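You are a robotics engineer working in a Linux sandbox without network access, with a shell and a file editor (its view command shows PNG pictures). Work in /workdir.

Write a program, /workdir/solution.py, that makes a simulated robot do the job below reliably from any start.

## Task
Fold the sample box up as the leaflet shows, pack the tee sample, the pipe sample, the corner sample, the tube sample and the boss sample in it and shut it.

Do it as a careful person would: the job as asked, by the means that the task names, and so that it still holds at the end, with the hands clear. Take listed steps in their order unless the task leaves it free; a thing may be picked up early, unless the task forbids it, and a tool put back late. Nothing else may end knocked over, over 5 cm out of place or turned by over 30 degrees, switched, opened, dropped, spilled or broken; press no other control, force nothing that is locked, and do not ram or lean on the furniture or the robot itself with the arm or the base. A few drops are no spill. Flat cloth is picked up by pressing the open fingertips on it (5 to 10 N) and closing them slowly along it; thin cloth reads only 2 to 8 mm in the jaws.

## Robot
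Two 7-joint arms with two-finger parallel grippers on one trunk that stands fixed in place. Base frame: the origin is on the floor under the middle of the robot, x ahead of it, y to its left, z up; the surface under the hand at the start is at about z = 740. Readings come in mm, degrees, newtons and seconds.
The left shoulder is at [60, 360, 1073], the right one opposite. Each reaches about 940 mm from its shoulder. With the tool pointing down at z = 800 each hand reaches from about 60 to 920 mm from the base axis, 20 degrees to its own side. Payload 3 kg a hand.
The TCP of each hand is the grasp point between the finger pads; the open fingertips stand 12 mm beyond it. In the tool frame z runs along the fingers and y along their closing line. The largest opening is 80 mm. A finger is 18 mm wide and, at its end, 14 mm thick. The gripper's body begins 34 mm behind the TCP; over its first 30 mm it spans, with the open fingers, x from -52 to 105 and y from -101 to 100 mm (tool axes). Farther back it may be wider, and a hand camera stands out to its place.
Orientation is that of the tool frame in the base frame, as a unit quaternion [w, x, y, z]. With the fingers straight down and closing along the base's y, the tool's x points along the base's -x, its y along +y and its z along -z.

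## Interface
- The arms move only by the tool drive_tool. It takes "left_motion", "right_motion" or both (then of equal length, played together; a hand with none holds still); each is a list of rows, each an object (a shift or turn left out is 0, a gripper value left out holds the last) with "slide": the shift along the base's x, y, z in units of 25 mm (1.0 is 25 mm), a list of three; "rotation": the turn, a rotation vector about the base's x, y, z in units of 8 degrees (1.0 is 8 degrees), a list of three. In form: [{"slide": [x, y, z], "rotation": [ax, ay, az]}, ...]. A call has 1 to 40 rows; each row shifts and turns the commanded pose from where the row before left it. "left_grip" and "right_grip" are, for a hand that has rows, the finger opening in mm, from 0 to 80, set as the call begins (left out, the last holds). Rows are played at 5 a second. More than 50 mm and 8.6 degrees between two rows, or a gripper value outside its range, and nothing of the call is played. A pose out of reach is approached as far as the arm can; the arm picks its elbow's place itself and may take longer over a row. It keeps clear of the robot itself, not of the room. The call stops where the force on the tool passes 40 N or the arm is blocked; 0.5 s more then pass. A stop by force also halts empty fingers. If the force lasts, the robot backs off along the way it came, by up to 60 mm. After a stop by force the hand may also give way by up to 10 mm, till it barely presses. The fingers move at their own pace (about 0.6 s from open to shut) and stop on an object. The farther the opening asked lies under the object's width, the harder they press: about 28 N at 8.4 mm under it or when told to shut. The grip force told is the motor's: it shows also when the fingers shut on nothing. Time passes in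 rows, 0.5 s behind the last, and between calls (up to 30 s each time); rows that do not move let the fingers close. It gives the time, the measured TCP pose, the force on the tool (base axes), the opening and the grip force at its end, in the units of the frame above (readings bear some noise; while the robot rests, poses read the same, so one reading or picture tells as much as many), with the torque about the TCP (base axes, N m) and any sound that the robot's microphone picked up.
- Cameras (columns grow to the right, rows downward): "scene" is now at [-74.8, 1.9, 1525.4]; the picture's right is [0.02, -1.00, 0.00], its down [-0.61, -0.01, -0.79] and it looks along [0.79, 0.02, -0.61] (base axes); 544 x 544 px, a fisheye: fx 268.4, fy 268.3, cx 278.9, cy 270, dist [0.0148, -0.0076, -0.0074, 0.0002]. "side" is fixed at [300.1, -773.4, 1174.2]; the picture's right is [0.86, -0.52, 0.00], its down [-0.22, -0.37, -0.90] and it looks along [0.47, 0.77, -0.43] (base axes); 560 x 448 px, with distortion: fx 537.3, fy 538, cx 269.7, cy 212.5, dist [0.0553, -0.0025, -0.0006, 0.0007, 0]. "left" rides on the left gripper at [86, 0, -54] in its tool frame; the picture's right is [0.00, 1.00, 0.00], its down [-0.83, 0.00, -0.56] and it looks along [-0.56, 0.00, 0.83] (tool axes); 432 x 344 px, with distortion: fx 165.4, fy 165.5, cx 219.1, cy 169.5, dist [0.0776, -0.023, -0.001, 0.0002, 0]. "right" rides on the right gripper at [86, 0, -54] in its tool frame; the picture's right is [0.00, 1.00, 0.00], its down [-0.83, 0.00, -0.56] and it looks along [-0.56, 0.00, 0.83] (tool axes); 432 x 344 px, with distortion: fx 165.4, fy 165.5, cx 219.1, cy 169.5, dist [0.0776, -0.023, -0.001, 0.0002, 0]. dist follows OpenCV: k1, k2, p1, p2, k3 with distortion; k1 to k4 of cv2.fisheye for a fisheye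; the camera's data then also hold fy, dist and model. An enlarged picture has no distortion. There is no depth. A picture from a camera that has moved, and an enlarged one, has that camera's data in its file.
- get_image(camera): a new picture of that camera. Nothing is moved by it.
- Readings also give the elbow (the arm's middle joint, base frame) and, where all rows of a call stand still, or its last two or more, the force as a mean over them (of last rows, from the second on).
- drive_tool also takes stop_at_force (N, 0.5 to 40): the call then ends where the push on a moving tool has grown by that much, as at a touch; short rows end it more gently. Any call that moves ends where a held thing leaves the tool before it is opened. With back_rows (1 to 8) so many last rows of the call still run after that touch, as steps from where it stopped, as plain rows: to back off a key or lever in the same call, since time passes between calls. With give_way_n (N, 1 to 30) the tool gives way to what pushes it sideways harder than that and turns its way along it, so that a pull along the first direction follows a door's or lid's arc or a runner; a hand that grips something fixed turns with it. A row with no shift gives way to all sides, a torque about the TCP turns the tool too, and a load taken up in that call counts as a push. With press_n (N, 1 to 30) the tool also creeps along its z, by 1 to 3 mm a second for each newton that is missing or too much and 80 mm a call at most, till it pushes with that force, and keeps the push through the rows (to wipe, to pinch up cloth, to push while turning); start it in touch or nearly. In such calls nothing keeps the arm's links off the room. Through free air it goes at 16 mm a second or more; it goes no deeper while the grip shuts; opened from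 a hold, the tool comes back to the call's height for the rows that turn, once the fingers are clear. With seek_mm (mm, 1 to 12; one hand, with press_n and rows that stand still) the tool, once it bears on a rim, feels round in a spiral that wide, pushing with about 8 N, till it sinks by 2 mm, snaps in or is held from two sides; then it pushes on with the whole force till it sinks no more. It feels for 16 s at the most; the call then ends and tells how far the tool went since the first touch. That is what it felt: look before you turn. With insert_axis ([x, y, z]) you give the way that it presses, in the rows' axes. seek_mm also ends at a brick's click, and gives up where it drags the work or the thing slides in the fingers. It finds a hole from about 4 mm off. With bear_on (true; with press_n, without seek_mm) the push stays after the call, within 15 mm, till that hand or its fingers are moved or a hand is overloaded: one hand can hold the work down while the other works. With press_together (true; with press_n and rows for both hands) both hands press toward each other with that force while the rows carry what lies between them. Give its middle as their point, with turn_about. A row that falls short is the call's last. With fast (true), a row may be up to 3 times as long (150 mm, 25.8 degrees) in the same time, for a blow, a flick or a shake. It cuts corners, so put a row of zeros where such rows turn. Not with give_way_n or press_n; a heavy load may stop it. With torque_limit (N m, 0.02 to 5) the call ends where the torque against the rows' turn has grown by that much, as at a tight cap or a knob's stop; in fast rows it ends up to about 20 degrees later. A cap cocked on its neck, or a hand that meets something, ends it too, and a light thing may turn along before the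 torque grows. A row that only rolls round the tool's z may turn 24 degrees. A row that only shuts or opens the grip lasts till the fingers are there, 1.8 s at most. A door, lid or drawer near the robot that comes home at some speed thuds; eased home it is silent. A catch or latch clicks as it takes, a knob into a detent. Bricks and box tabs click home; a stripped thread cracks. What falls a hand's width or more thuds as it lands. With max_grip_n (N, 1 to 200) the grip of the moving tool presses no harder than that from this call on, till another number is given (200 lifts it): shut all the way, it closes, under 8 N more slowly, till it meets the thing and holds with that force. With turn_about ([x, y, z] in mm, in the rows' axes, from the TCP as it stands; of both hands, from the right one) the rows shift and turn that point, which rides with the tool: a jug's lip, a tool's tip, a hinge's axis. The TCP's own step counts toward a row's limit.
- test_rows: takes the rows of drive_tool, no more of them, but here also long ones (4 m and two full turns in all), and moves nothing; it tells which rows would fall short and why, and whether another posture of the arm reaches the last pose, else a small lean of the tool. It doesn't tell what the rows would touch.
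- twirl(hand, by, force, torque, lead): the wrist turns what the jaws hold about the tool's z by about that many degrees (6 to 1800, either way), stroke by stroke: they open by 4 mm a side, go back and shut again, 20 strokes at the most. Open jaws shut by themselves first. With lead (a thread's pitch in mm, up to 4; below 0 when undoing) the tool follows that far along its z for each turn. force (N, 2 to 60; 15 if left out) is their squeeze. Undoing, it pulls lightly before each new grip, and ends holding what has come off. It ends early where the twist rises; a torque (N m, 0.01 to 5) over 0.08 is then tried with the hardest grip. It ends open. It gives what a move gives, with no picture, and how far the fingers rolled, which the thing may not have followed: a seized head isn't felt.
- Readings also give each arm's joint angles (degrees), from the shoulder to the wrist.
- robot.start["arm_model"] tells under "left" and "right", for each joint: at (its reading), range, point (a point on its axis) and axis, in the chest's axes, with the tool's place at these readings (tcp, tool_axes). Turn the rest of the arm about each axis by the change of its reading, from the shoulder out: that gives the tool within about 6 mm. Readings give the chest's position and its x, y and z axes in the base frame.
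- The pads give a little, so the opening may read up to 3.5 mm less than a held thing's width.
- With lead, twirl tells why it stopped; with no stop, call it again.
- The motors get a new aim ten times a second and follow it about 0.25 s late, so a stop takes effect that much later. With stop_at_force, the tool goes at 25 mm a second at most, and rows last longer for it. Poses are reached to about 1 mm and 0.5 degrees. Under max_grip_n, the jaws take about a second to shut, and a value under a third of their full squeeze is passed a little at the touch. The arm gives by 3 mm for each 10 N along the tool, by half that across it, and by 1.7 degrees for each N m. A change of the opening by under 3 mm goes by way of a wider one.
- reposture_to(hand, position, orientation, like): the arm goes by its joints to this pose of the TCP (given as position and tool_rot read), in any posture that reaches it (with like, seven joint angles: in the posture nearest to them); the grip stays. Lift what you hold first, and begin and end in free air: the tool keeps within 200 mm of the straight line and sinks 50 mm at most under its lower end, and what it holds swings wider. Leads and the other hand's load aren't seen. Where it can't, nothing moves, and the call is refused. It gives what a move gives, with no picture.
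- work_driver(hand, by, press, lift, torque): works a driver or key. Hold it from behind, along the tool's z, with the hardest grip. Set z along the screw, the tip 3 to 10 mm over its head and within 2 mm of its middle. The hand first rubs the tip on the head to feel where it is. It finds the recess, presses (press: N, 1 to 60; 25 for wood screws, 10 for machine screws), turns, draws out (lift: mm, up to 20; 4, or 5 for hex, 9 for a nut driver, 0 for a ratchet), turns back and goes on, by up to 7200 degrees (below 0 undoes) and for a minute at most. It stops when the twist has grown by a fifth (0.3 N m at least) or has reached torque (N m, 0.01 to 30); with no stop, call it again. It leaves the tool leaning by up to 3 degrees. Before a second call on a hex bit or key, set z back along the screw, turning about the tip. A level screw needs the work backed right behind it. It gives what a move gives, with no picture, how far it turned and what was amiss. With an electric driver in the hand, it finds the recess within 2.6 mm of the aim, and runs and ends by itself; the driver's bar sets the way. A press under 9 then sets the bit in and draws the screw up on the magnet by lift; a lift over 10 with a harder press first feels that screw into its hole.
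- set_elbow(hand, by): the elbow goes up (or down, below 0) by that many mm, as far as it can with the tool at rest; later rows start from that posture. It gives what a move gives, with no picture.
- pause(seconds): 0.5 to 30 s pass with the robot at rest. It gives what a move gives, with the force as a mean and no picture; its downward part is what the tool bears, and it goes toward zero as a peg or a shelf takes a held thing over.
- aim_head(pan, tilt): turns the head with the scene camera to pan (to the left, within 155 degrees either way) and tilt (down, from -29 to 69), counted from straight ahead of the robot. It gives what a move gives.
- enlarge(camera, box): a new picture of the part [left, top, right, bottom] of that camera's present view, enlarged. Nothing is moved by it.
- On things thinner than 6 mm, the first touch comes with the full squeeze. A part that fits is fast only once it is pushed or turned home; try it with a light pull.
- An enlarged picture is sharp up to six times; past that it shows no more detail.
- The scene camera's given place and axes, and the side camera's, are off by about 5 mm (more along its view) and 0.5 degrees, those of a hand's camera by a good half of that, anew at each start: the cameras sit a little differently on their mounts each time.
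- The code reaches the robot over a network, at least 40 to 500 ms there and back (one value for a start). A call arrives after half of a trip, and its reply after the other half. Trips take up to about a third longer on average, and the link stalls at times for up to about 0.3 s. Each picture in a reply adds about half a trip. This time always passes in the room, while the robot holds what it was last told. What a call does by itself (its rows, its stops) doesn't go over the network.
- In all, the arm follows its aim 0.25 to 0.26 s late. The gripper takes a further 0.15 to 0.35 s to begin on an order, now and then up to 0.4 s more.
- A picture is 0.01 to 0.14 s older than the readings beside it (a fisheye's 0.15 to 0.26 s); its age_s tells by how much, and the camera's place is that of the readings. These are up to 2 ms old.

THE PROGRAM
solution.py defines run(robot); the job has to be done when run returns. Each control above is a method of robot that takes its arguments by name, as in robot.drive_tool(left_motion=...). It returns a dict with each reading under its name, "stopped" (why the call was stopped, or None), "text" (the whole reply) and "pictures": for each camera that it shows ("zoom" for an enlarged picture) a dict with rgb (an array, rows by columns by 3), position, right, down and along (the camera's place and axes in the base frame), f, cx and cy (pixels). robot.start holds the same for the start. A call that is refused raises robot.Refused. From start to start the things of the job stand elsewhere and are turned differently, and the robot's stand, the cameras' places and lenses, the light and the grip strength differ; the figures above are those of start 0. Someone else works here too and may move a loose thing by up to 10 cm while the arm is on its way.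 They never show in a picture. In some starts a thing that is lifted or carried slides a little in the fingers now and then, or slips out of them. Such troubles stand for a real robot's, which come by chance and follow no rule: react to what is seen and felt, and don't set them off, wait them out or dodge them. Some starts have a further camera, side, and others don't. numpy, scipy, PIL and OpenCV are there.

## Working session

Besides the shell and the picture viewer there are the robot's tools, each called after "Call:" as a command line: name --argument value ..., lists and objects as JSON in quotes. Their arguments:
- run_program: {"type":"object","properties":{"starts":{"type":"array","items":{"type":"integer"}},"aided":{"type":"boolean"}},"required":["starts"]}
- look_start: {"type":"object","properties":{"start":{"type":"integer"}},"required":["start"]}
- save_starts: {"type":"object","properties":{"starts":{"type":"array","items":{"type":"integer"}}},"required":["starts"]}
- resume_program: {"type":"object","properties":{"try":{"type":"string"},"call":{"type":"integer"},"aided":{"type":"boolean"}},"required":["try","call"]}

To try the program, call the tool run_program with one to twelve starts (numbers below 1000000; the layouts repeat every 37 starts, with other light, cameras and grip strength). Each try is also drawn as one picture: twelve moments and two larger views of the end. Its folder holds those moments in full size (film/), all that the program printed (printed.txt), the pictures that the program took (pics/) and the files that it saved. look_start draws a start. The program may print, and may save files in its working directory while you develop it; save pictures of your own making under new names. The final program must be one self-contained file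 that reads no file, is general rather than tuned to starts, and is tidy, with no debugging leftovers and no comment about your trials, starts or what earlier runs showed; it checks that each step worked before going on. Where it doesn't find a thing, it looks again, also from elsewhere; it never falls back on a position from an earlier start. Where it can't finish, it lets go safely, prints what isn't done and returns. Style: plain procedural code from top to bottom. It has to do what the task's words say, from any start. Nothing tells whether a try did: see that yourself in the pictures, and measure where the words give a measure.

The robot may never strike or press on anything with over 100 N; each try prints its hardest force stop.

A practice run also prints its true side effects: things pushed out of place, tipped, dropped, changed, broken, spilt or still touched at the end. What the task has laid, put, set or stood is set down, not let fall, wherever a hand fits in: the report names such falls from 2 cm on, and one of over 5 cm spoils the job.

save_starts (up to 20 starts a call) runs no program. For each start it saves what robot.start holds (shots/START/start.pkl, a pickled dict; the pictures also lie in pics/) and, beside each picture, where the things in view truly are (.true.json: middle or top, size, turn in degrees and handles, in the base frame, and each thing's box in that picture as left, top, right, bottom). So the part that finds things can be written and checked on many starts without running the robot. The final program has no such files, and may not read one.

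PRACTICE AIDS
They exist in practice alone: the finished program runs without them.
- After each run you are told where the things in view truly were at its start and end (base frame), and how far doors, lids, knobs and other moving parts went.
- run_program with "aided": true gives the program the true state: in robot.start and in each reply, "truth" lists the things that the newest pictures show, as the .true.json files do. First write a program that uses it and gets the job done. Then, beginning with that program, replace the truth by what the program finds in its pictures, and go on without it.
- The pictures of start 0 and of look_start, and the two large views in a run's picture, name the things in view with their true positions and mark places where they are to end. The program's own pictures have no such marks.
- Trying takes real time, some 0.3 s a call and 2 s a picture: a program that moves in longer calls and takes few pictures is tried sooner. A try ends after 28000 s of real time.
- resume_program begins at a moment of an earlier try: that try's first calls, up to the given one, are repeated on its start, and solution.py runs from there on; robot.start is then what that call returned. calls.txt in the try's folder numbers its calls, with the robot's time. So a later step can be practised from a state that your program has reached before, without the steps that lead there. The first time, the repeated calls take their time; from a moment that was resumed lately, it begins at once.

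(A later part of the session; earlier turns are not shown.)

```bash
cd /workdir; cat src/70_pack* src/90_main*; cat dev/d1.py; cat mk2.sh; cat b2.py
```

```text
# ---------------------------------------------------------------- handling the samples

def from_shoulder(point):
    """How far a point is from the left shoulder, and in which direction."""
    dx, dy = point[:2] - SHOULDER['left']
    return np.hypot(dx, dy), np.degrees(np.arctan2(dy, dx))


def scan():
    """Finds the samples that lie outside the box, and how much room there is at each point of the bench."""
    xs, ys = np.arange(S.edge - 70, 1060, 2.0), np.arange(-320, 640, 2.0)
    pic = close_up('scene', overview(), [(x, y, BENCH) for x in xs[::40] for y in ys[::40]])
    found = [point for point in find_samples(pic, xs, ys, S.box, S.folds)
             if point[0] > S.edge and from_shoulder(point)[0] < 900]
    S.loose = sorted(found[:len(SAMPLES) - len(S.packed)], key=lambda point: -from_shoulder(point)[0])
    free = cv2.morphologyEx((from_above(pic, pic['bench'], xs, ys) > 0.5).astype(np.uint8), cv2.MORPH_CLOSE, disc(3))
    S.room = *np.meshgrid(xs, ys, indexing='ij'), 2 * cv2.distanceTransform(free, cv2.DIST_L2, 5)


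def in_the_way(x, y):
    """Whether a sample there would meet the blank or the hands that fold it, or be too far to turn to."""
    u, v = turn((x - S.box[0], y - S.box[1]), -S.box[2])
    by_blank = (np.abs(u) < 195) & (v > -380) & (v < 245)
    return by_blank | (x < S.edge + 300) & (y < FOLD_Y + 365) | (np.hypot(x - 60, y - 360) > REACH)


def inspect(point):
    """Looks straight down on the sample near a point with the left hand's camera."""
    for _ in range(3):
        distance, way = from_shoulder(point)
        swing = np.interp(distance, [480, 640], [100, 0])
        pose = np.array([0, 0, 0, way + max(30, swing), *turn((-20, 0), way + swing)])
        tcp, axes = tool_frame(pose)
        pose[:3] = [*point, BENCH + 175] - tcp - axes @ [86, 0, -54]
        travel('left', pose, 85, hold=1)
        pic = close_up('left', picture('left'), [(*(point + turn((85, 0), a)), BENCH) for a in range(0, 360, 30)])
        kind, middle, heading, breadth = describe_sample(pic, point)
        if np.linalg.norm(middle - point) < 14:
            return kind, middle, heading, breadth
        point = middle
    raise Trouble('the sample is not seen well')


def pick_up(point):
    """Takes the sample near a point in the left hand and gives its kind and its middle from the fingers."""
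    kind, middle, heading, breadth = inspect(point)
    distance, way = from_shoulder(middle)
    place = middle + turn((0, 12 * (kind == 'corner')), heading)
    opening, least, most = SAMPLES[kind][:3] if kind in SAMPLES else (min(80, breadth + 20), 2, 60)
    if kind == 'pipe':
        others = [other - middle for other in S.loose if np.linalg.norm(other - middle) > 30] + [turn((200, 0), 90)]
        heading = np.degrees(np.arctan2(*min(others, key=np.linalg.norm)[::-1]))
    if distance > REACH:
        heading = way + np.clip(wrap(heading - way, 0, 90), -15, 15) * (kind != 'pipe')
        lean = turn((-np.interp(distance, [REACH, 830, 875], [8, 25, 42]), 0), heading)
        pose, opening, least, most = np.array([*place, BENCH + 17, heading, *lean]), 76, 2, 60
    else:
        heading = wrap(heading, way + 90, 90 if kind == 'boss' else 180)
        pose = np.array([*place, BENCH + (12 if kind in SAMPLES else 8), heading, 0, 0])
    travel('left', above(pose, 44), 85, grip=opening)
    go('left', pose, mm=5, hold=1, stop_at_force=8)
    pinch('left', pose, least, most)
    S.carried = pose
    go('left', above(pose, pose[2] - BENCH + 38), mm=12, hold=1)
    return kind, turn(middle - place, -heading)


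def set_down(pose, height):
    """Carries the sample to a pose, lowers it till it stands and lets go of it."""
    held = width('left')
    go('left', above(S.aim['left'], height), above(pose, height), mm=25)
    S.carried = pose
    go('left', above(pose, max(pose[2] - BENCH + 8, height - 34)), mm=12)
    go('left', pose + [0, 0, 4, 0, 0, 0], mm=5, stop_at_force=5, may_stop=True)
    if not S.reply['stopped']:
        go('left', pose - [0, 0, 1, 0, 0, 0], mm=1.2, hold=1, stop_at_force=3, may_stop=True)
    S.carried = None
    kept = width('left') > 2
    release('left', min(80, max(held, width('left')) + 10))
    rise('left', 90, mm=20)
    if not kept:
        raise Trouble('the sample slipped')


def in_turn(points):
    """The first of these samples; after each mishap, another one."""
    return points[S.mishaps % len(points)]


def room_made():
    scan()
    if len(S.loose) + len(S.packed) < len(SAMPLES) and not S.searched:
        S.searched = True
        raise Trouble('a sample is not to be seen')
    return not any(in_the_way(*point) for point in S.loose)


def move_aside(point=None):
    """Stands a sample where it is in easy reach and clear of the folding."""
    if point is None:
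        point = in_turn([point for point in S.loose if in_the_way(*point)])
    x, y, room = S.room
    distance = np.hypot(x - 60, y - 360)
    leaning = from_shoulder(point)[0] > REACH + 40
    allowed = ~(in_the_way(x, y) | in_the_way(x - 18, y - 18)) & (distance < REACH - 25) & (x > S.edge + 45)
    cost = 30 * np.maximum(0, 58 + 30 * leaning - room) + y + 0.3 * np.abs(distance - 500 - 240 * leaning)
    best = np.where(allowed, cost, np.inf).argmin()
    _, offset = pick_up(point)
    spot, pose = np.array([x.flat[best], y.flat[best]]), S.carried
    swing = from_shoulder(spot)[1] - from_shoulder(pose)[1] if pose[4:].any() else wrap(90 - pose[3], 0, 360)
    pose = np.array([*(spot - turn(offset, pose[3] + swing)), pose[2], pose[3] + swing, *turn(pose[4:], swing)])
    set_down(pose, pose[2] - BENCH + 38)


def look_inside():
    """Where steel is seen in the box, on a grid of 1 mm in the box's frame."""
    pic = locate()
    x, y = np.meshgrid(np.arange(-88, 89.0), np.arange(-76, 72.0), indexing='ij')
    uv = project(pic, in_base(S.box, np.column_stack([x.ravel(), y.ravel(), np.full(x.size, 18)])))
    taken = binary_fill_holes(sample_at(pic['card'], uv).reshape(x.shape) < 0.5).astype(np.float32)
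    return x, y, cv2.morphologyEx(taken, cv2.MORPH_OPEN, disc(7))


def all_packed():
    S.inside = look_inside()
    area = S.inside[2].sum()
    if S.packing is not None and area > S.area + 600:
        S.packed.append(S.packing)
    S.packing, S.area = None, area
    return len(S.packed) == len(SAMPLES)


def pack_sample():
    settle(PACK_Y)
    scan()
    if not S.loose:
        raise Trouble('a sample is not to be seen')
    point = in_turn(S.loose[::-1])
    if from_shoulder(point)[0] > REACH - 5:
        move_aside(point)
        return
    kind, offset = pick_up(point)
    if kind not in SAMPLES or kind in S.packed:
        kind = next(kind for kind in SAMPLES if kind not in S.packed)
    slot, (half_x, half_y) = SAMPLES[kind][3:]
    x, y, taken = S.inside
    overlap = cv2.boxFilter(cv2.erode(taken, disc(9)), -1, (2 * half_y, 2 * half_x), normalize=False)
    shift = -turn(offset, 90)
    fits = (np.abs(x + shift[0]) < 57 - width('left') / 2) & (np.abs(x) < 66) & (np.abs(y + 2) < 48)
    best = np.where(fits, overlap + np.hypot(x + shift[0] - slot[0], y - slot[1]), np.inf).argmin()
    S.packing = kind
    set_down(at(x.flat[best] + shift[0], y.flat[best], S.carried[2] - BENCH + CARD, 90), 76)


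# ---------------------------------------------------------------- the job

def until(done, act, what, tries=4):
    """Acts till a look shows the step done; after a mishap the hands let go and it looks again."""
    S.mishaps = 0
    for attempt in range(tries + 1):
        try:
            if done():
                return
            if attempt < tries:
                act()
        except (Trouble, S.robot.Refused) as mishap:
            print(f'{what}: {mishap}')
            S.mishaps += 1
            let_go()
    raise Trouble(what)


def folded(least, *names):
    """Whether a new look shows these panels folded that far."""
    locate(*names)
    return min(S.folds[name] for name in names) >= least


def one_side_up():
    folded(0, 'near side', 'far side')
    return max(S.folds['near side'], S.folds['far side']) >= SIDE_UP


def front_locked():
    locate()
    return S.folds.get('inner', 0) > 80


def lid_shut():
    """Whether the head sees the lid lying level on the box, with the flap inside."""
    if not S.folds.get('back'):
        return False
    scene = overview()
    pic = close_up('scene', scene, in_base(S.box, [(x, y, z) for x in (-150, 150) for y in (-340, 160)
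                                                   for z in (0, 200)]))
    shut = {**S.folds, 'back': 90, 'lid': 90, 'flap': 90}
    guesses = [shut] + [{**S.folds, 'back': back, 'lid': lid} for back in range(0, 81, 10) for lid in range(0, 81, 10)]
    folds = min(guesses, key=lambda folds: mismatch([pic], S.box, folds))
    pose, folds, _, share = fit([pic], S.box, folds, ('back', 'lid'))
    S.folds.update(back=max(1, folds['back']), lid=folds['lid'])
    return share > 0.5 and folds['back'] > 80 and folds['back'] + folds['lid'] > 173


def run(robot):
    S.robot, S.reply = robot, robot.start
    S.aim = {'left': [0, 0, 0, 110], 'right': [0, 0, 0, 240]}
    S.aim = {hand: measured(hand) for hand in S.aim}
    S.mount = {camera: np.zeros(6) for camera in ('scene', 'left', 'right')}
    S.box, S.folds, S.clicks, S.surveyed = np.array([600.0, 0, 0]), {}, 0, False
    S.carried, S.packing, S.packed, S.searched = None, None, [], False
    S.reply = robot.aim_head(pan=0, tilt=48)
    try:
        until(lambda: S.surveyed, survey, 'finding the blank')
        until(room_made, move_aside, 'making room', 14)
        until(one_side_up, first_side, 'folding the first side up', 6)
        until(lambda: folded(SIDE_UP, 'near side', 'far side'), second_side, 'folding the second side up', 6)
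        until(lambda: folded(60, 'near back ear', 'far back ear'), lambda: ears('back'), 'turning the back ears in')
        until(lambda: folded(60, 'near front ear', 'far front ear'), lambda: ears('front'), 'turning the front ears in')
        until(front_locked, front_wall, 'locking the front wall', 6)
        until(all_packed, pack_sample, 'packing the samples', 14)
        until(lambda: folded(42, 'flap'), crease_flap, 'creasing the flap', 6)
        until(lambda: folded(WING_UP, 'far wing'), crease_far_wing, 'creasing the far wing', 6)
        until(lambda: folded(WING_UP, 'near wing'), crease_near_wing, 'creasing the near wing')
        until(lid_shut, shut_lid, 'shutting the lid')
        print('The box is folded, packed and shut.')
    except Trouble as step:
        let_go()
        print(f'Not done: {step}, and the steps after it.')
_run, _until = run, until
def after_scan(r):
    T = {k[:-7]: np.array(v['centre'][:2]) for k, v in D.last.items() if k.endswith(' sample')}
    near = [min(T, key=lambda k: np.linalg.norm(T[k] - p)) for p in S.loose] if T else []
    print(f'   [{D.calls}] scan', ' '.join(f'{k}{p.round()}e{np.linalg.norm(T[k] - p):.0f}' for k, p in zip(near, S.loose)), len(S.loose))
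def after_inspect(r, p):
    T = {k[:-7]: v for k, v in D.last.items() if k.endswith(' sample')}
    if not T: return print(f'   [{D.calls}] inspect', r)
    k = min(T, key=lambda k: np.linalg.norm(T[k]['centre'][:2] - r[1]))
    print(f"   [{D.calls}] inspect {r[0]} is {k} err {r[1] - T[k]['centre'][:2]} {wrap(r[2] - T[k]['yaw'], 0, {'corner': 360, 'boss': 90, 'pipe': 1e-3}.get(k, 180)):.0f} tilt {T[k].get('tilt')}")
traced('locate', after_locate); traced('scan', after_scan); traced('inspect', after_inspect)
traced('survey', lambda r: (after_locate(r), print('   edge', S.edge, S.mount)))
traced('all_packed', lambda r: print(f'   [{D.calls}] packed {S.packed} area {S.area:.0f}'))
traced('lid_shut', lambda r: print(f'   [{D.calls}] shut {r} {believed()} || {true_folds()}'))
def until(done, act, what, tries=4):
    global RESUME
    if RESUME:
        if RESUME['what'] != what: return
        vars(S).update(RESUME['state']); D.calls += RESUME['calls']; RESUME = None
    pickle.dump(dict(what=what, calls=D.calls, state={k: v for k, v in state().items() if k not in ('room', 'inside')}), open(f'at_{D.calls:04d}.pkl', 'wb'))
    print(f'## {what} call {D.calls} t={D.t:.0f}')
    if what == STOP: raise Trouble('dev stop')
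    _until(done, act, what, tries)
def run(robot):
    spy = Spy(robot)
    if RESUME: spy.aim_head = lambda **kw: robot.start
    try: _run(spy)
    except Exception: print(traceback.format_exc()[-900:])
    print(f't={D.t:.0f}')
    spy.get_image(camera='left')
STOP = None; RESUME = None
#!/bin/bash
# mk2.sh                       -> final solution.py
# mk2.sh dev/x.py [at_N.pkl]   -> with the dev wrapper (and resume state); env STOP="step name"
cd /workdir
if [ -z "$1" ]; then cat src/*.py > solution.py; else cat src/*.py dev/spy.py $1 > solution.py; fi
if [ -n "$2" ]; then python3 -c "
import pickle
b=open('$2','rb').read(); open('solution.py','a').write('RESUME = pickle.loads('+repr(b)+')\n'); print('resume at call',pickle.loads(b)['calls'])"; fi
if [ -n "$STOP" ]; then echo "STOP = '$STOP'" >> solution.py; fi
python3 -m py_compile solution.py && wc -l solution.py
python3 -m pyflakes solution.py 2>/dev/null | head
# b2.py RUN [start]: anomalies only
import sys,re,glob
for d in sorted(glob.glob(f'/workdir/runs/{sys.argv[1]}_start{sys.argv[2] if len(sys.argv)>2 else "*"}')):
    out=[]; F={}; step=''
    for l in open(d+'/log.txt').read().split('\n'):
        n=len(out)
        if l.startswith('##'): step=re.sub(r'## (\w+) (the )?(.*) call (\d+) t=(\d+)',r'|\3:',l); continue
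        if ' box [' in l:
            m=re.search(r'\[(\d+)\] box.*err \[(.*)\] (\S+) ?(.*)',l)
            if not m: continue
            e=[abs(float(x)) for x in m[2].split()]
            if max(e[:2])>3.2 or e[2]>1.5: out.append(f'[{m[1]}]E[{m[2]}]')
            if 0<float(m[3])<.56: out.append(f'[{m[1]}]s{m[3]}')
            for w in m[4].split():
                k,v=w.split('='); a,b=map(float,v.split('/'))
                if k in('ns','fs','f','fw','nw') and b>5: F.setdefault(k,b)
                if abs(a-b)>(14 if k.endswith('e') else 7): out.append(f'[{m[1]}]{w}')
        elif 'inspect' in l and '!!' not in l:
            w=l.split()
            if len(w)>4 and w[3]=='is' and (w[2]!=w[4] or w[-1]!='0' or abs(float(w[-3]))>6): out.append(l.strip())
        elif '] shut' in l:
            if ' b=' in l: out.append('shut '+l.split()[2]+' '+' '.join(w for w in l.split() if w.split('=')[0] in ('b','l','bw')))
        elif any(k in l for k in ('scan','!!','] packed','reposture_to','drive_tool','heard: click')) or 'edge' in l[:8] or not l.strip(): pass
        else:
            s=re.sub(r' ?\(the readings are.*|; the commanded pose.*|the force on the tool passed its limit at |out of reach, approached as far as the arm can: row \d+ |\(1 is at the shoulder\)|stopped in | hand','',l.strip())
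            if ': row' in s and s[0]!='[': s='RETRY'
            out.append('<'+s[:130]+'>')
        if len(out)>n and step: out.insert(n,step); step=''
    print(d.split('_start')[1],' '.join(f'{k}{v:.0f}' for k,v in F.items()),*out)
```

```bash
cd /workdir; ./mk2.sh dev/d1.py
```

```text
1286 solution.py
```

Call:
run_program --starts '[6,13,25,29,30,31,32,33,34,35,36]' --aided true

```text
start 6: the program ran to its end; ended at 1374 s after 573 calls; force stops 4, the hardest at 40 N; side effects: none; picture: runs/063_start6/film.png
truly, at the start (base frame, mm): sample box middle [601.0, -142.0, 741.0], turned -25.0 degrees; tee sample middle [468.0, 93.0, 755.0], turned 7.0 degrees; sample box inside top [602.0, -141.0, 743.0], turned -25.0 degrees; pipe sample middle [606.0, 371.0, 755.0], turned -121.0 degrees; corner sample middle [540.0, 196.0, 755.0], turned 118.0 degrees; tube sample middle [458.0, 171.0, 755.0], turned -4.0 degrees; boss sample middle [605.0, 212.0, 754.0], turned -172.0 degrees; sample box left side middle [495.0, -93.0, 741.0], turned to 0.0 degrees (shut 90.0, open 0.0); sample box left back ear middle [541.0, 4.0, 741.0], turned to 0.0 degrees (shut 90.0, open 0.0); sample box left front ear middle [450.0, -190.0, 741.0], turned to -0.0 degrees (shut 90.0, open 0.0); sample box back wall middle [647.0, -45.0, 741.0], turned to 0.0 degrees (shut 90.0, open 0.0); sample box front wall middle [556.0, -240.0, 741.0], turned to 0.0 degrees (shut 90.0, open 0.0); sample box wall top middle [544.0, -266.0, 741.0], turned to -0.0 degrees (shut 90.0, open 0.0); sample box inner wall middle [531.0, -291.0, 741.0], turned to -0.0 degrees (shut 90.0, open 0.0); sample box left lid wing middle [595.0, 95.0, 741.0], turned to 0.0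 degrees (shut 90.0, open 0.0); sample box right side middle [708.0, -192.0, 741.0], turned to 0.0 degrees (shut 90.0, open 0.0)
truly, at the end (base frame, mm): sample box middle [503.0, 18.0, 741.0], turned -180.0 degrees
truly, parts that move: sample box left side turns from 90 (shut) to 0 (open) degrees: 0 at the start, 0 to 142.4 on the way, 90.1 at the end; sample box left back ear turns from 90 (shut) to 0 (open) degrees: 0 at the start, -17.3 to 154.5 on the way, 89.5 at the end; sample box left front ear turns from 90 (shut) to 0 (open) degrees: -0 at the start, -17.4 to 153.7 on the way, 89.6 at the end; sample box back wall turns from 90 (shut) to 0 (open) degrees: 0 at the start, -0.3 to 90.5 on the way, 87.5 at the end; sample box front wall turns from 90 (shut) to 0 (open) degrees: 0 at the start, -2.5 to 90.8 on the way, 89.5 at the end; sample box wall top turns from 90 (shut) to 0 (open) degrees: -0 at the start, -0.1 to 97.7 on the way, 82.3 at the end; sample box inner wall turns from 90 (shut) to 0 (open) degrees: -0 at the start, -0 to 109.3 on the way, 96.8 at the end; sample box left lid wing turns from 90 (shut) to 0 (open) degrees: 0 at the start, 0 to 165.7 on the way, 89.9 at the end

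start 13: the program ran to its end; ended at 1062 s after 513 calls; force stops 0; side effects: none; picture: runs/063_start13/film.png
truly, at the start (base frame, mm): sample box middle [682.0, -104.0, 741.0], turned 173.0 degrees; tee sample middle [880.0, 72.0, 755.0], turned -157.0 degrees; sample box inside top [682.0, -105.0, 743.0], turned 173.0 degrees; pipe sample middle [562.0, 97.0, 755.0], turned -139.0 degrees; corner sample middle [676.0, 116.0, 755.0], turned -156.0 degrees; tube sample middle [753.0, 271.0, 755.0], turned 127.0 degrees; boss sample middle [873.0, 242.0, 754.0], turned 118.0 degrees; sample box right side middle [566.0, -89.0, 741.0], turned to 0.0 degrees (shut 90.0, open 0.0); sample box back wall middle [669.0, -210.0, 741.0], turned to -0.0 degrees (shut 90.0, open 0.0); sample box right back ear middle [553.0, -195.0, 741.0], turned to 0.0 degrees (shut 90.0, open 0.0); sample box front wall middle [696.0, 3.0, 741.0], turned to -0.0 degrees (shut 90.0, open 0.0); sample box right front ear middle [580.0, 17.0, 741.0], turned to -0.0 degrees (shut 90.0, open 0.0); sample box left side middle [799.0, -118.0, 741.0], turned to 0.0 degrees (shut 90.0, open 0.0); sample box wall top middle [699.0, 31.0, 741.0], turned to -0.0 degrees (shut 90.0, open 0.0); sample box left back ear middle [785.0, -224.0, 741.0], turned to 0.0 degrees (shut 90.0, open 0.0); sample box lid middle [657.0, -311.0, 741.0], turned to 0.0 degrees (shut 90.0, open 0.0)
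truly, at the end (base frame, mm): sample box middle [599.0, 20.0, 741.0], turned -179.0 degrees
truly, parts that move: sample box right side turns from 90 (shut) to 0 (open) degrees: 0 at the start, 0 to 144.1 on the way, 89.2 at the end; sample box back wall turns from 90 (shut) to 0 (open) degrees: -0 at the start, -0.5 to 90.5 on the way, 87.5 at the end; sample box right back ear turns from 90 (shut) to 0 (open) degrees: 0 at the start, -21.7 to 154.9 on the way, 89.4 at the end; sample box front wall turns from 90 (shut) to 0 (open) degrees: -0 at the start, -1.7 to 90.8 on the way, 89.5 at the end; sample box right front ear turns from 90 (shut) to 0 (open) degrees: -0 at the start, -21.8 to 154.7 on the way, 89.6 at the end; sample box left side turns from 90 (shut) to 0 (open) degrees: 0 at the start, 0 to 143.3 on the way, 90.4 at the end; sample box wall top turns from 90 (shut) to 0 (open) degrees: -0 at the start, -0.1 to 97.7 on the way, 81.1 at the end; sample box left back ear turns from 90 (shut) to 0 (open) degrees: 0 at the start, -19.4 to 155.1 on the way, 89.5 at the end

start 25: the program ran to its end; ended at 421 s after 210 calls; force stops 0; side effects: none; picture: runs/063_start25/film.png
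truly, at the start (base frame, mm): sample box middle [675.0, -276.0, 741.0], turned -152.0 degrees; tee sample middle [648.0, 286.0, 755.0], turned 78.0 degrees; sample box inside top [675.0, -278.0, 743.0], turned -152.0 degrees; pipe sample middle [800.0, 213.0, 755.0], turned 17.0 degrees; corner sample middle [872.0, 30.0, 755.0], turned 156.0 degrees; tube sample middle [599.0, -2.0, 755.0], turned 128.0 degrees; boss sample middle [726.0, 242.0, 754.0], turned 88.0 degrees; sample box right front ear middle [521.0, -235.0, 741.0], turned to -0.0 degrees (shut 90.0, open 0.0); sample box front wall middle [625.0, -181.0, 741.0], turned to -0.0 degrees (shut 90.0, open 0.0); sample box wall top middle [611.0, -156.0, 741.0], turned to -0.0 degrees (shut 90.0, open 0.0); sample box inner wall middle [598.0, -130.0, 741.0], turned to -0.0 degrees (shut 90.0, open 0.0); sample box right side middle [571.0, -331.0, 741.0], turned to 0.0 degrees (shut 90.0, open 0.0); sample box left front ear middle [728.0, -127.0, 741.0], turned to -0.0 degrees (shut 90.0, open 0.0); sample box left side middle [778.0, -222.0, 741.0], turned to 0.0 degrees (shut 90.0, open 0.0); sample box right back ear middle [621.0, -425.0, 741.0], turned to 0.0 degrees (shut 90.0, open 0.0); sample box back wall middle [724.0, -371.0, 741.0], turned to -0.0 degrees (shut 90.0, open 0.0)
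truly, at the end (base frame, mm): sample box middle [675.0, -276.0, 741.0], turned -152.0 degrees; tee sample middle [648.0, 286.0, 755.0], turned 78.0 degrees; sample box inside top [675.0, -278.0, 743.0], turned -152.0 degrees; pipe sample middle [800.0, 213.0, 755.0], turned 17.0 degrees; corner sample middle [868.0, -50.0, 755.0], turned 163.0 degrees; tube sample middle [734.0, 271.0, 755.0], turned 90.0 degrees; boss sample middle [553.0, 272.0, 754.0], turned 90.0 degrees; sample box right back ear middle [621.0, -425.0, 741.0], turned to 0.0 degrees (shut 90.0, open 0.0); sample box right side middle [571.0, -331.0, 741.0], turned to 0.0 degrees (shut 90.0, open 0.0); sample box right lid wing middle [679.0, -514.0, 741.0], turned to 0.0 degrees (shut 90.0, open 0.0); sample box right front ear middle [521.0, -235.0, 741.0], turned to -0.0 degrees (shut 90.0, open 0.0)
truly, parts that move: sample box right front ear turns from 90 (shut) to 0 (open) degrees: -0 at the start, -0 to -0 on the way, -0 at the end; sample box front wall turns from 90 (shut) to 0 (open) degrees: -0 at the start, -0 to -0 on the way, -0 at the end; sample box wall top turns from 90 (shut) to 0 (open) degrees: -0 at the start, -0 to -0 on the way, -0 at the end; sample box inner wall turns from 90 (shut) to 0 (open) degrees: -0 at the start, -0 to -0 on the way, -0 at the end; sample box right side turns from 90 (shut) to 0 (open) degrees: 0 at the start, 0 to 0 on the way, 0 at the end; sample box left front ear turns from 90 (shut) to 0 (open) degrees: -0 at the start, -0 to -0 on the way, -0 at the end; sample box left side turns from 90 (shut) to 0 (open) degrees: 0 at the start, 0 to 0 on the way, 0 at the end; sample box right back ear turns from 90 (shut) to 0 (open) degrees: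 0 at the start, 0 to 0 on the way, 0 at the end

start 29: the program ran to its end; ended at 1184 s after 517 calls; force stops 1, the hardest at 40 N; side effects: none; picture: runs/063_start29/film.png
truly, at the start (base frame, mm): sample box middle [620.0, -215.0, 741.0], turned 171.0 degrees; tee sample middle [785.0, 103.0, 755.0], turned -44.0 degrees; sample box inside top [619.0, -217.0, 743.0], turned 171.0 degrees; pipe sample middle [651.0, 98.0, 755.0], turned 74.0 degrees; corner sample middle [717.0, 198.0, 755.0], turned 1.0 degrees; tube sample middle [496.0, 219.0, 755.0], turned 68.0 degrees; boss sample middle [483.0, 128.0, 754.0], turned 120.0 degrees; sample box back wall middle [602.0, -321.0, 741.0], turned to -0.0 degrees (shut 90.0, open 0.0); sample box left back ear middle [717.0, -340.0, 741.0], turned to 0.0 degrees (shut 90.0, open 0.0); sample box left side middle [735.0, -234.0, 741.0], turned to 0.0 degrees (shut 90.0, open 0.0); sample box lid middle [585.0, -421.0, 741.0], turned to 0.0 degrees (shut 90.0, open 0.0); sample box right back ear middle [487.0, -301.0, 741.0], turned to 0.0 degrees (shut 90.0, open 0.0); sample box right side middle [504.0, -196.0, 741.0], turned to 0.0 degrees (shut 90.0, open 0.0); sample box front wall middle [637.0, -109.0, 741.0], turned to -0.0 degrees (shut 90.0, open 0.0); sample box left lid wing middle [690.0, -442.0, 741.0], turned to 0.0 degrees (shut 90.0, open 0.0); sample box left front ear middle [753.0, -128.0, 741.0], turned to -0.0 degrees (shut 90.0, open 0.0)
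truly, at the end (base frame, mm): sample box middle [502.0, 18.0, 741.0], turned -180.0 degrees
truly, parts that move: sample box back wall turns from 90 (shut) to 0 (open) degrees: -0 at the start, -1.9 to 90.5 on the way, 87.5 at the end; sample box left back ear turns from 90 (shut) to 0 (open) degrees: 0 at the start, -21 to 154.6 on the way, 89.5 at the end; sample box left side turns from 90 (shut) to 0 (open) degrees: 0 at the start, 0 to 143.8 on the way, 90.3 at the end; sample box lid turns from 90 (shut) to 0 (open) degrees: 0 at the start, -1.2 to 91.7 on the way, 91.7 at the end; sample box right back ear turns from 90 (shut) to 0 (open) degrees: 0 at the start, -13.4 to 155.4 on the way, 89.6 at the end; sample box right side turns from 90 (shut) to 0 (open) degrees: 0 at the start, 0 to 141.1 on the way, 89.2 at the end; sample box front wall turns from 90 (shut) to 0 (open) degrees: -0 at the start, -0.1 to 91 on the way, 89.5 at the end; sample box left lid wing turns from 90 (shut) to 0 (open) degrees: 0 at the start, 0 to 164 on the way, 90.2 at the end

start 30: the program ran to its end; ended at 1127 s after 507 calls; force stops 0; side effects: none; picture: runs/063_start30/film.png
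truly, at the start (base frame, mm): sample box middle [667.0, -138.0, 741.0], turned -171.0 degrees; tee sample middle [481.0, 235.0, 755.0], turned -8.0 degrees; sample box inside top [668.0, -139.0, 743.0], turned -171.0 degrees; pipe sample middle [683.0, 125.0, 755.0], turned 80.0 degrees; corner sample middle [427.0, 132.0, 755.0], turned -16.0 degrees; tube sample middle [561.0, 145.0, 755.0], turned -178.0 degrees; boss sample middle [455.0, 66.0, 754.0], turned -43.0 degrees; sample box right side middle [552.0, -157.0, 741.0], turned to 0.0 degrees (shut 90.0, open 0.0); sample box right back ear middle [569.0, -262.0, 741.0], turned to 0.0 degrees (shut 90.0, open 0.0); sample box back wall middle [685.0, -244.0, 741.0], turned to -0.0 degrees (shut 90.0, open 0.0); sample box right front ear middle [534.0, -51.0, 741.0], turned to -0.0 degrees (shut 90.0, open 0.0); sample box front wall middle [650.0, -32.0, 741.0], turned to -0.0 degrees (shut 90.0, open 0.0); sample box right lid wing middle [597.0, -365.0, 741.0], turned to 0.0 degrees (shut 90.0, open 0.0); sample box wall top middle [645.0, -3.0, 741.0], turned to -0.0 degrees (shut 90.0, open 0.0); sample box lid middle [701.0, -344.0, 741.0], turned to 0.0 degrees (shut 90.0, open 0.0); sample box left side middle [783.0, -119.0, 741.0], turned to 0.0 degrees (shut 90.0, open 0.0)
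truly, at the end (base frame, mm): sample box middle [454.0, 19.0, 741.0], turned -180.0 degrees
truly, parts that move: sample box right side turns from 90 (shut) to 0 (open) degrees: 0 at the start, 0 to 140.3 on the way, 89.2 at the end; sample box right back ear turns from 90 (shut) to 0 (open) degrees: 0 at the start, -11.9 to 154.8 on the way, 89.6 at the end; sample box back wall turns from 90 (shut) to 0 (open) degrees: -0 at the start, -0.2 to 90.5 on the way, 87.5 at the end; sample box right front ear turns from 90 (shut) to 0 (open) degrees: -0 at the start, -11.9 to 154.4 on the way, 89.6 at the end; sample box front wall turns from 90 (shut) to 0 (open) degrees: -0 at the start, -0.9 to 91 on the way, 89.5 at the end; sample box right lid wing turns from 90 (shut) to 0 (open) degrees: 0 at the start, 0 to 160.8 on the way, 92.7 at the end; sample box wall top turns from 90 (shut) to 0 (open) degrees: -0 at the start, -0.1 to 96.4 on the way, 80.6 at the end; sample box lid turns from 90 (shut) to 0 (open) degrees: 0 at the start, -1.1 to 91.8 on the way, 91.8 at the end

start 31: the program ran to its end; ended at 1210 s after 549 calls; force stops 2, the hardest at 40 N; side effects: none; picture: runs/063_start31/film.png
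truly, at the start (base frame, mm): sample box middle [551.0, -154.0, 741.0], turned -173.0 degrees; tee sample middle [531.0, 254.0, 755.0], turned -161.0 degrees; sample box inside top [551.0, -156.0, 743.0], turned -173.0 degrees; pipe sample middle [486.0, 131.0, 755.0], turned -175.0 degrees; corner sample middle [684.0, 352.0, 755.0], turned -11.0 degrees; tube sample middle [766.0, 140.0, 755.0], turned 100.0 degrees; boss sample middle [660.0, 138.0, 754.0], turned 119.0 degrees; sample box left back ear middle [680.0, -246.0, 741.0], turned to 0.0 degrees (shut 90.0, open 0.0); sample box left side middle [667.0, -140.0, 741.0], turned to 0.0 degrees (shut 90.0, open 0.0); sample box back wall middle [564.0, -261.0, 741.0], turned to -0.0 degrees (shut 90.0, open 0.0); sample box inner wall middle [530.0, 9.0, 741.0], turned to -0.0 degrees (shut 90.0, open 0.0); sample box left lid wing middle [683.0, -352.0, 741.0], turned to 0.0 degrees (shut 90.0, open 0.0); sample box lid middle [576.0, -362.0, 741.0], turned to 0.0 degrees (shut 90.0, open 0.0); sample box left front ear middle [654.0, -33.0, 741.0], turned to -0.0 degrees (shut 90.0, open 0.0); sample box wall top middle [534.0, -19.0, 741.0], turned to -0.0 degrees (shut 90.0, open 0.0); sample box front wall middle [537.0, -48.0, 741.0], turned to -0.0 degrees (shut 90.0, open 0.0)
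truly, at the end (base frame, mm): sample box middle [505.0, 22.0, 741.0], turned -180.0 degrees
truly, parts that move: sample box left back ear turns from 90 (shut) to 0 (open) degrees: 0 at the start, -20.6 to 155 on the way, 89.5 at the end; sample box left side turns from 90 (shut) to 0 (open) degrees: 0 at the start, 0 to 143.7 on the way, 89.9 at the end; sample box back wall turns from 90 (shut) to 0 (open) degrees: -0 at the start, -0.5 to 90.5 on the way, 87.5 at the end; sample box inner wall turns from 90 (shut) to 0 (open) degrees: -0 at the start, -0 to 110.3 on the way, 97.8 at the end; sample box left lid wing turns from 90 (shut) to 0 (open) degrees: 0 at the start, 0 to 165.5 on the way, 90.1 at the end; sample box lid turns from 90 (shut) to 0 (open) degrees: 0 at the start, -1.1 to 91.9 on the way, 91.9 at the end; sample box left front ear turns from 90 (shut) to 0 (open) degrees: -0 at the start, -20.7 to 154.5 on the way, 89.6 at the end; sample box wall top turns from 90 (shut) to 0 (open) degrees: -0 at the start, -0.2 to 96.9 on the way, 81.3 at the end

start 32: the program ran to its end; ended at 970 s after 458 calls; force stops 1, the hardest at 40 N; side effects: none; picture: runs/063_start32/film.png
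truly, at the start (base frame, mm): sample box middle [544.0, -64.0, 741.0], turned -162.0 degrees; tee sample middle [604.0, 287.0, 755.0], turned 51.0 degrees; sample box inside top [544.0, -66.0, 743.0], turned -162.0 degrees; pipe sample middle [519.0, 273.0, 755.0], turned -40.0 degrees; corner sample middle [717.0, 174.0, 755.0], turned -58.0 degrees; tube sample middle [704.0, 262.0, 755.0], turned 3.0 degrees; boss sample middle [795.0, 296.0, 754.0], turned 162.0 degrees; sample box back wall middle [578.0, -166.0, 741.0], turned to -0.0 degrees (shut 90.0, open 0.0); sample box right side middle [433.0, -101.0, 741.0], turned to 0.0 degrees (shut 90.0, open 0.0); sample box right back ear middle [467.0, -202.0, 741.0], turned to 0.0 degrees (shut 90.0, open 0.0); sample box left side middle [655.0, -27.0, 741.0], turned to 0.0 degrees (shut 90.0, open 0.0); sample box left back ear middle [689.0, -129.0, 741.0], turned to 0.0 degrees (shut 90.0, open 0.0); sample box front wall middle [510.0, 38.0, 741.0], turned to -0.0 degrees (shut 90.0, open 0.0); sample box lid middle [610.0, -263.0, 741.0], turned to 0.0 degrees (shut 90.0, open 0.0); sample box wall top middle [501.0, 65.0, 741.0], turned to -0.0 degrees (shut 90.0, open 0.0); sample box right front ear middle [399.0, 1.0, 741.0], turned to -0.0 degrees (shut 90.0, open 0.0)
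truly, at the end (base frame, mm): sample box middle [504.0, 33.0, 741.0], turned -179.0 degrees
truly, parts that move: sample box back wall turns from 90 (shut) to 0 (open) degrees: -0 at the start, -0.5 to 90.5 on the way, 87.6 at the end; sample box right side turns from 90 (shut) to 0 (open) degrees: 0 at the start, 0 to 142.6 on the way, 89.3 at the end; sample box right back ear turns from 90 (shut) to 0 (open) degrees: 0 at the start, -17.6 to 155.3 on the way, 89.6 at the end; sample box left side turns from 90 (shut) to 0 (open) degrees: 0 at the start, 0 to 142.9 on the way, 90.4 at the end; sample box left back ear turns from 90 (shut) to 0 (open) degrees: 0 at the start, -18.4 to 154.8 on the way, 89.5 at the end; sample box front wall turns from 90 (shut) to 0 (open) degrees: -0 at the start, -0.1 to 90.9 on the way, 89.5 at the end; sample box lid turns from 90 (shut) to 0 (open) degrees: 0 at the start, -1 to 93 on the way, 93 at the end; sample box wall top turns from 90 (shut) to 0 (open) degrees: -0 at the start, -0.2 to 97.2 on the way, 81.1 at the end

start 33: the program ran to its end; ended at 1117 s after 502 calls; force stops 1, the hardest at 40 N; side effects: none; picture: runs/063_start33/film.png
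truly, at the start (base frame, mm): sample box middle [671.0, -164.0, 741.0], turned 148.0 degrees; tee sample middle [666.0, 213.0, 755.0], turned 119.0 degrees; sample box inside top [670.0, -165.0, 743.0], turned 148.0 degrees; pipe sample middle [497.0, 138.0, 755.0], turned 124.0 degrees; corner sample middle [618.0, 317.0, 755.0], turned 125.0 degrees; tube sample middle [743.0, 85.0, 755.0], turned -95.0 degrees; boss sample middle [532.0, 296.0, 754.0], turned -53.0 degrees; sample box right back ear middle [515.0, -192.0, 741.0], turned to 0.0 degrees (shut 90.0, open 0.0); sample box right side middle [572.0, -101.0, 741.0], turned to 0.0 degrees (shut 90.0, open 0.0); sample box right lid wing middle [468.0, -287.0, 741.0], turned to 0.0 degrees (shut 90.0, open 0.0); sample box back wall middle [614.0, -254.0, 741.0], turned to -0.0 degrees (shut 90.0, open 0.0); sample box lid middle [560.0, -341.0, 741.0], turned to 0.0 degrees (shut 90.0, open 0.0); sample box right front ear middle [629.0, -10.0, 741.0], turned to -0.0 degrees (shut 90.0, open 0.0); sample box lid flap middle [509.0, -424.0, 741.0], turned to 0.0 degrees (shut 90.0, open 0.0); sample box front wall middle [728.0, -73.0, 741.0], turned to -0.0 degrees (shut 90.0, open 0.0); sample box left back ear middle [714.0, -316.0, 741.0], turned to 0.0 degrees (shut 90.0, open 0.0)
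truly, at the end (base frame, mm): sample box middle [502.0, 20.0, 741.0], turned -180.0 degrees
truly, parts that move: sample box right back ear turns from 90 (shut) to 0 (open) degrees: 0 at the start, -22.3 to 156 on the way, 89.5 at the end; sample box right side turns from 90 (shut) to 0 (open) degrees: 0 at the start, 0 to 144.3 on the way, 89.2 at the end; sample box right lid wing turns from 90 (shut) to 0 (open) degrees: 0 at the start, 0 to 158.5 on the way, 91.6 at the end; sample box back wall turns from 90 (shut) to 0 (open) degrees: -0 at the start, -1.9 to 90.5 on the way, 87.5 at the end; sample box lid turns from 90 (shut) to 0 (open) degrees: 0 at the start, -0.8 to 92 on the way, 92 at the end; sample box right front ear turns from 90 (shut) to 0 (open) degrees: -0 at the start, -22.3 to 155.2 on the way, 89.6 at the end; sample box lid flap turns from 90 (shut) to 0 (open) degrees: 0 at the start, 0 to 101.7 on the way, 87.7 at the end; sample box front wall turns from 90 (shut) to 0 (open) degrees: -0 at the start, -0 to 90.8 on the way, 89.5 at the end

start 34: the program ran to its end; ended at 1146 s after 527 calls; force stops 0; side effects: none; picture: runs/063_start34/film.png
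truly, at the start (base frame, mm): sample box middle [615.0, -236.0, 741.0], turned 178.0 degrees; tee sample middle [630.0, 87.0, 755.0], turned -17.0 degrees; sample box inside top [615.0, -237.0, 743.0], turned 178.0 degrees; pipe sample middle [477.0, 121.0, 755.0], turned -44.0 degrees; corner sample middle [580.0, 154.0, 755.0], turned 150.0 degrees; tube sample middle [774.0, 32.0, 755.0], turned 178.0 degrees; boss sample middle [676.0, 0.0, 754.0], turned -27.0 degrees; sample box right side middle [498.0, -231.0, 741.0], turned to 0.0 degrees (shut 90.0, open 0.0); sample box right back ear middle [494.0, -338.0, 741.0], turned to 0.0 degrees (shut 90.0, open 0.0); sample box right front ear middle [502.0, -124.0, 741.0], turned to -0.0 degrees (shut 90.0, open 0.0); sample box back wall middle [611.0, -343.0, 741.0], turned to -0.0 degrees (shut 90.0, open 0.0); sample box front wall middle [619.0, -128.0, 741.0], turned to -0.0 degrees (shut 90.0, open 0.0); sample box right lid wing middle [501.0, -444.0, 741.0], turned to 0.0 degrees (shut 90.0, open 0.0); sample box wall top middle [620.0, -100.0, 741.0], turned to -0.0 degrees (shut 90.0, open 0.0); sample box lid middle [607.0, -445.0, 741.0], turned to 0.0 degrees (shut 90.0, open 0.0); sample box inner wall middle [621.0, -71.0, 741.0], turned to -0.0 degrees (shut 90.0, open 0.0)
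truly, at the end (base frame, mm): sample box middle [502.0, 17.0, 741.0], turned -179.0 degrees
truly, parts that move: sample box right side turns from 90 (shut) to 0 (open) degrees: 0 at the start, 0 to 142.1 on the way, 89.4 at the end; sample box right back ear turns from 90 (shut) to 0 (open) degrees: 0 at the start, -16.4 to 155.5 on the way, 89.6 at the end; sample box right front ear turns from 90 (shut) to 0 (open) degrees: -0 at the start, -16.4 to 154.9 on the way, 89.6 at the end; sample box back wall turns from 90 (shut) to 0 (open) degrees: -0 at the start, -0.4 to 90.5 on the way, 87.6 at the end; sample box front wall turns from 90 (shut) to 0 (open) degrees: -0 at the start, -0.9 to 90.9 on the way, 89.5 at the end; sample box right lid wing turns from 90 (shut) to 0 (open) degrees: 0 at the start, 0 to 159.5 on the way, 91.9 at the end; sample box wall top turns from 90 (shut) to 0 (open) degrees: -0 at the start, -0.2 to 97.4 on the way, 81.9 at the end; sample box lid turns from 90 (shut) to 0 (open) degrees: 0 at the start, -0.8 to 93.4 on the way, 93.4 at the end

start 35: the program ran to its end; ended at 1179 s after 531 calls; force stops 0; side effects: none; picture: runs/063_start35/film.png
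truly, at the start (base frame, mm): sample box middle [640.0, -252.0, 741.0], turned 179.0 degrees; tee sample middle [597.0, 84.0, 755.0], turned 54.0 degrees; sample box inside top [640.0, -253.0, 743.0], turned 179.0 degrees; pipe sample middle [726.0, 21.0, 755.0], turned -91.0 degrees; corner sample middle [466.0, 25.0, 755.0], turned 150.0 degrees; tube sample middle [599.0, 235.0, 755.0], turned 170.0 degrees; boss sample middle [751.0, 101.0, 754.0], turned -171.0 degrees; sample box right back ear middle [521.0, -357.0, 741.0], turned to 0.0 degrees (shut 90.0, open 0.0); sample box back wall middle [638.0, -359.0, 741.0], turned to -0.0 degrees (shut 90.0, open 0.0); sample box right side middle [522.0, -250.0, 741.0], turned to 0.0 degrees (shut 90.0, open 0.0); sample box right lid wing middle [530.0, -463.0, 741.0], turned to 0.0 degrees (shut 90.0, open 0.0); sample box lid middle [637.0, -461.0, 741.0], turned to 0.0 degrees (shut 90.0, open 0.0); sample box front wall middle [641.0, -144.0, 741.0], turned to -0.0 degrees (shut 90.0, open 0.0); sample box right front ear middle [524.0, -142.0, 741.0], turned to -0.0 degrees (shut 90.0, open 0.0); sample box left back ear middle [755.0, -360.0, 741.0], turned to 0.0 degrees (shut 90.0, open 0.0); sample box left side middle [757.0, -253.0, 741.0], turned to 0.0 degrees (shut 90.0, open 0.0)
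truly, at the end (base frame, mm): sample box middle [503.0, 19.0, 741.0], turned -180.0 degrees
truly, parts that move: sample box right back ear turns from 90 (shut) to 0 (open) degrees: 0 at the start, -17.8 to 155.1 on the way, 89.5 at the end; sample box back wall turns from 90 (shut) to 0 (open) degrees: -0 at the start, -0.1 to 90.5 on the way, 87.5 at the end; sample box right side turns from 90 (shut) to 0 (open) degrees: 0 at the start, 0 to 142.6 on the way, 89.2 at the end; sample box right lid wing turns from 90 (shut) to 0 (open) degrees: 0 at the start, 0 to 160.5 on the way, 92.1 at the end; sample box lid turns from 90 (shut) to 0 (open) degrees: 0 at the start, -0.8 to 91.5 on the way, 91.5 at the end; sample box front wall turns from 90 (shut) to 0 (open) degrees: -0 at the start, -1.3 to 90.9 on the way, 89.5 at the end; sample box right front ear turns from 90 (shut) to 0 (open) degrees: -0 at the start, -17.8 to 155.6 on the way, 89.6 at the end; sample box left back ear turns from 90 (shut) to 0 (open) degrees: 0 at the start, -19.3 to 154.3 on the way, 89.5 at the end

start 36: the program ran to its end; ended at 1114 s after 547 calls; force stops 0; side effects: none; picture: runs/063_start36/film.png
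truly, at the start (base frame, mm): sample box middle [698.0, -105.0, 741.0], turned 174.0 degrees; tee sample middle [646.0, 120.0, 755.0], turned 71.0 degrees; sample box inside top [698.0, -106.0, 743.0], turned 174.0 degrees; pipe sample middle [660.0, 238.0, 755.0], turned 118.0 degrees; corner sample middle [589.0, 200.0, 755.0], turned -128.0 degrees; tube sample middle [652.0, 307.0, 755.0], turned -30.0 degrees; boss sample middle [738.0, 118.0, 754.0], turned -27.0 degrees; sample box right back ear middle [571.0, -199.0, 741.0], turned to 0.0 degrees (shut 90.0, open 0.0); sample box right side middle [581.0, -93.0, 741.0], turned to 0.0 degrees (shut 90.0, open 0.0); sample box right lid wing middle [571.0, -306.0, 741.0], turned to 0.0 degrees (shut 90.0, open 0.0); sample box back wall middle [687.0, -211.0, 741.0], turned to -0.0 degrees (shut 90.0, open 0.0); sample box right front ear middle [592.0, 14.0, 741.0], turned to -0.0 degrees (shut 90.0, open 0.0); sample box lid middle [677.0, -313.0, 741.0], turned to 0.0 degrees (shut 90.0, open 0.0); sample box front wall middle [709.0, 2.0, 741.0], turned to -0.0 degrees (shut 90.0, open 0.0); sample box wall top middle [711.0, 31.0, 741.0], turned to -0.0 degrees (shut 90.0, open 0.0); sample box lid flap middle [667.0, -410.0, 741.0], turned to 0.0 degrees (shut 90.0, open 0.0)
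truly, at the end (base frame, mm): sample box middle [603.0, 21.0, 741.0], turned -179.0 degrees
truly, parts that move: sample box right back ear turns from 90 (shut) to 0 (open) degrees: 0 at the start, -13.7 to 155.6 on the way, 89.7 at the end; sample box right side turns from 90 (shut) to 0 (open) degrees: 0 at the start, 0 to 141.2 on the way, 89.3 at the end; sample box right lid wing turns from 90 (shut) to 0 (open) degrees: 0 at the start, 0 to 157.9 on the way, 90.6 at the end; sample box back wall turns from 90 (shut) to 0 (open) degrees: -0 at the start, -1.9 to 90.5 on the way, 87.5 at the end; sample box right front ear turns from 90 (shut) to 0 (open) degrees: -0 at the start, -13.8 to 155.6 on the way, 89.6 at the end; sample box lid turns from 90 (shut) to 0 (open) degrees: 0 at the start, -0.9 to 92.8 on the way, 92.8 at the end; sample box front wall turns from 90 (shut) to 0 (open) degrees: -0 at the start, -0 to 90.8 on the way, 89.5 at the end; sample box wall top turns from 90 (shut) to 0 (open) degrees: -0 at the start, -0.1 to 97.5 on the way, 80.7 at the end
```

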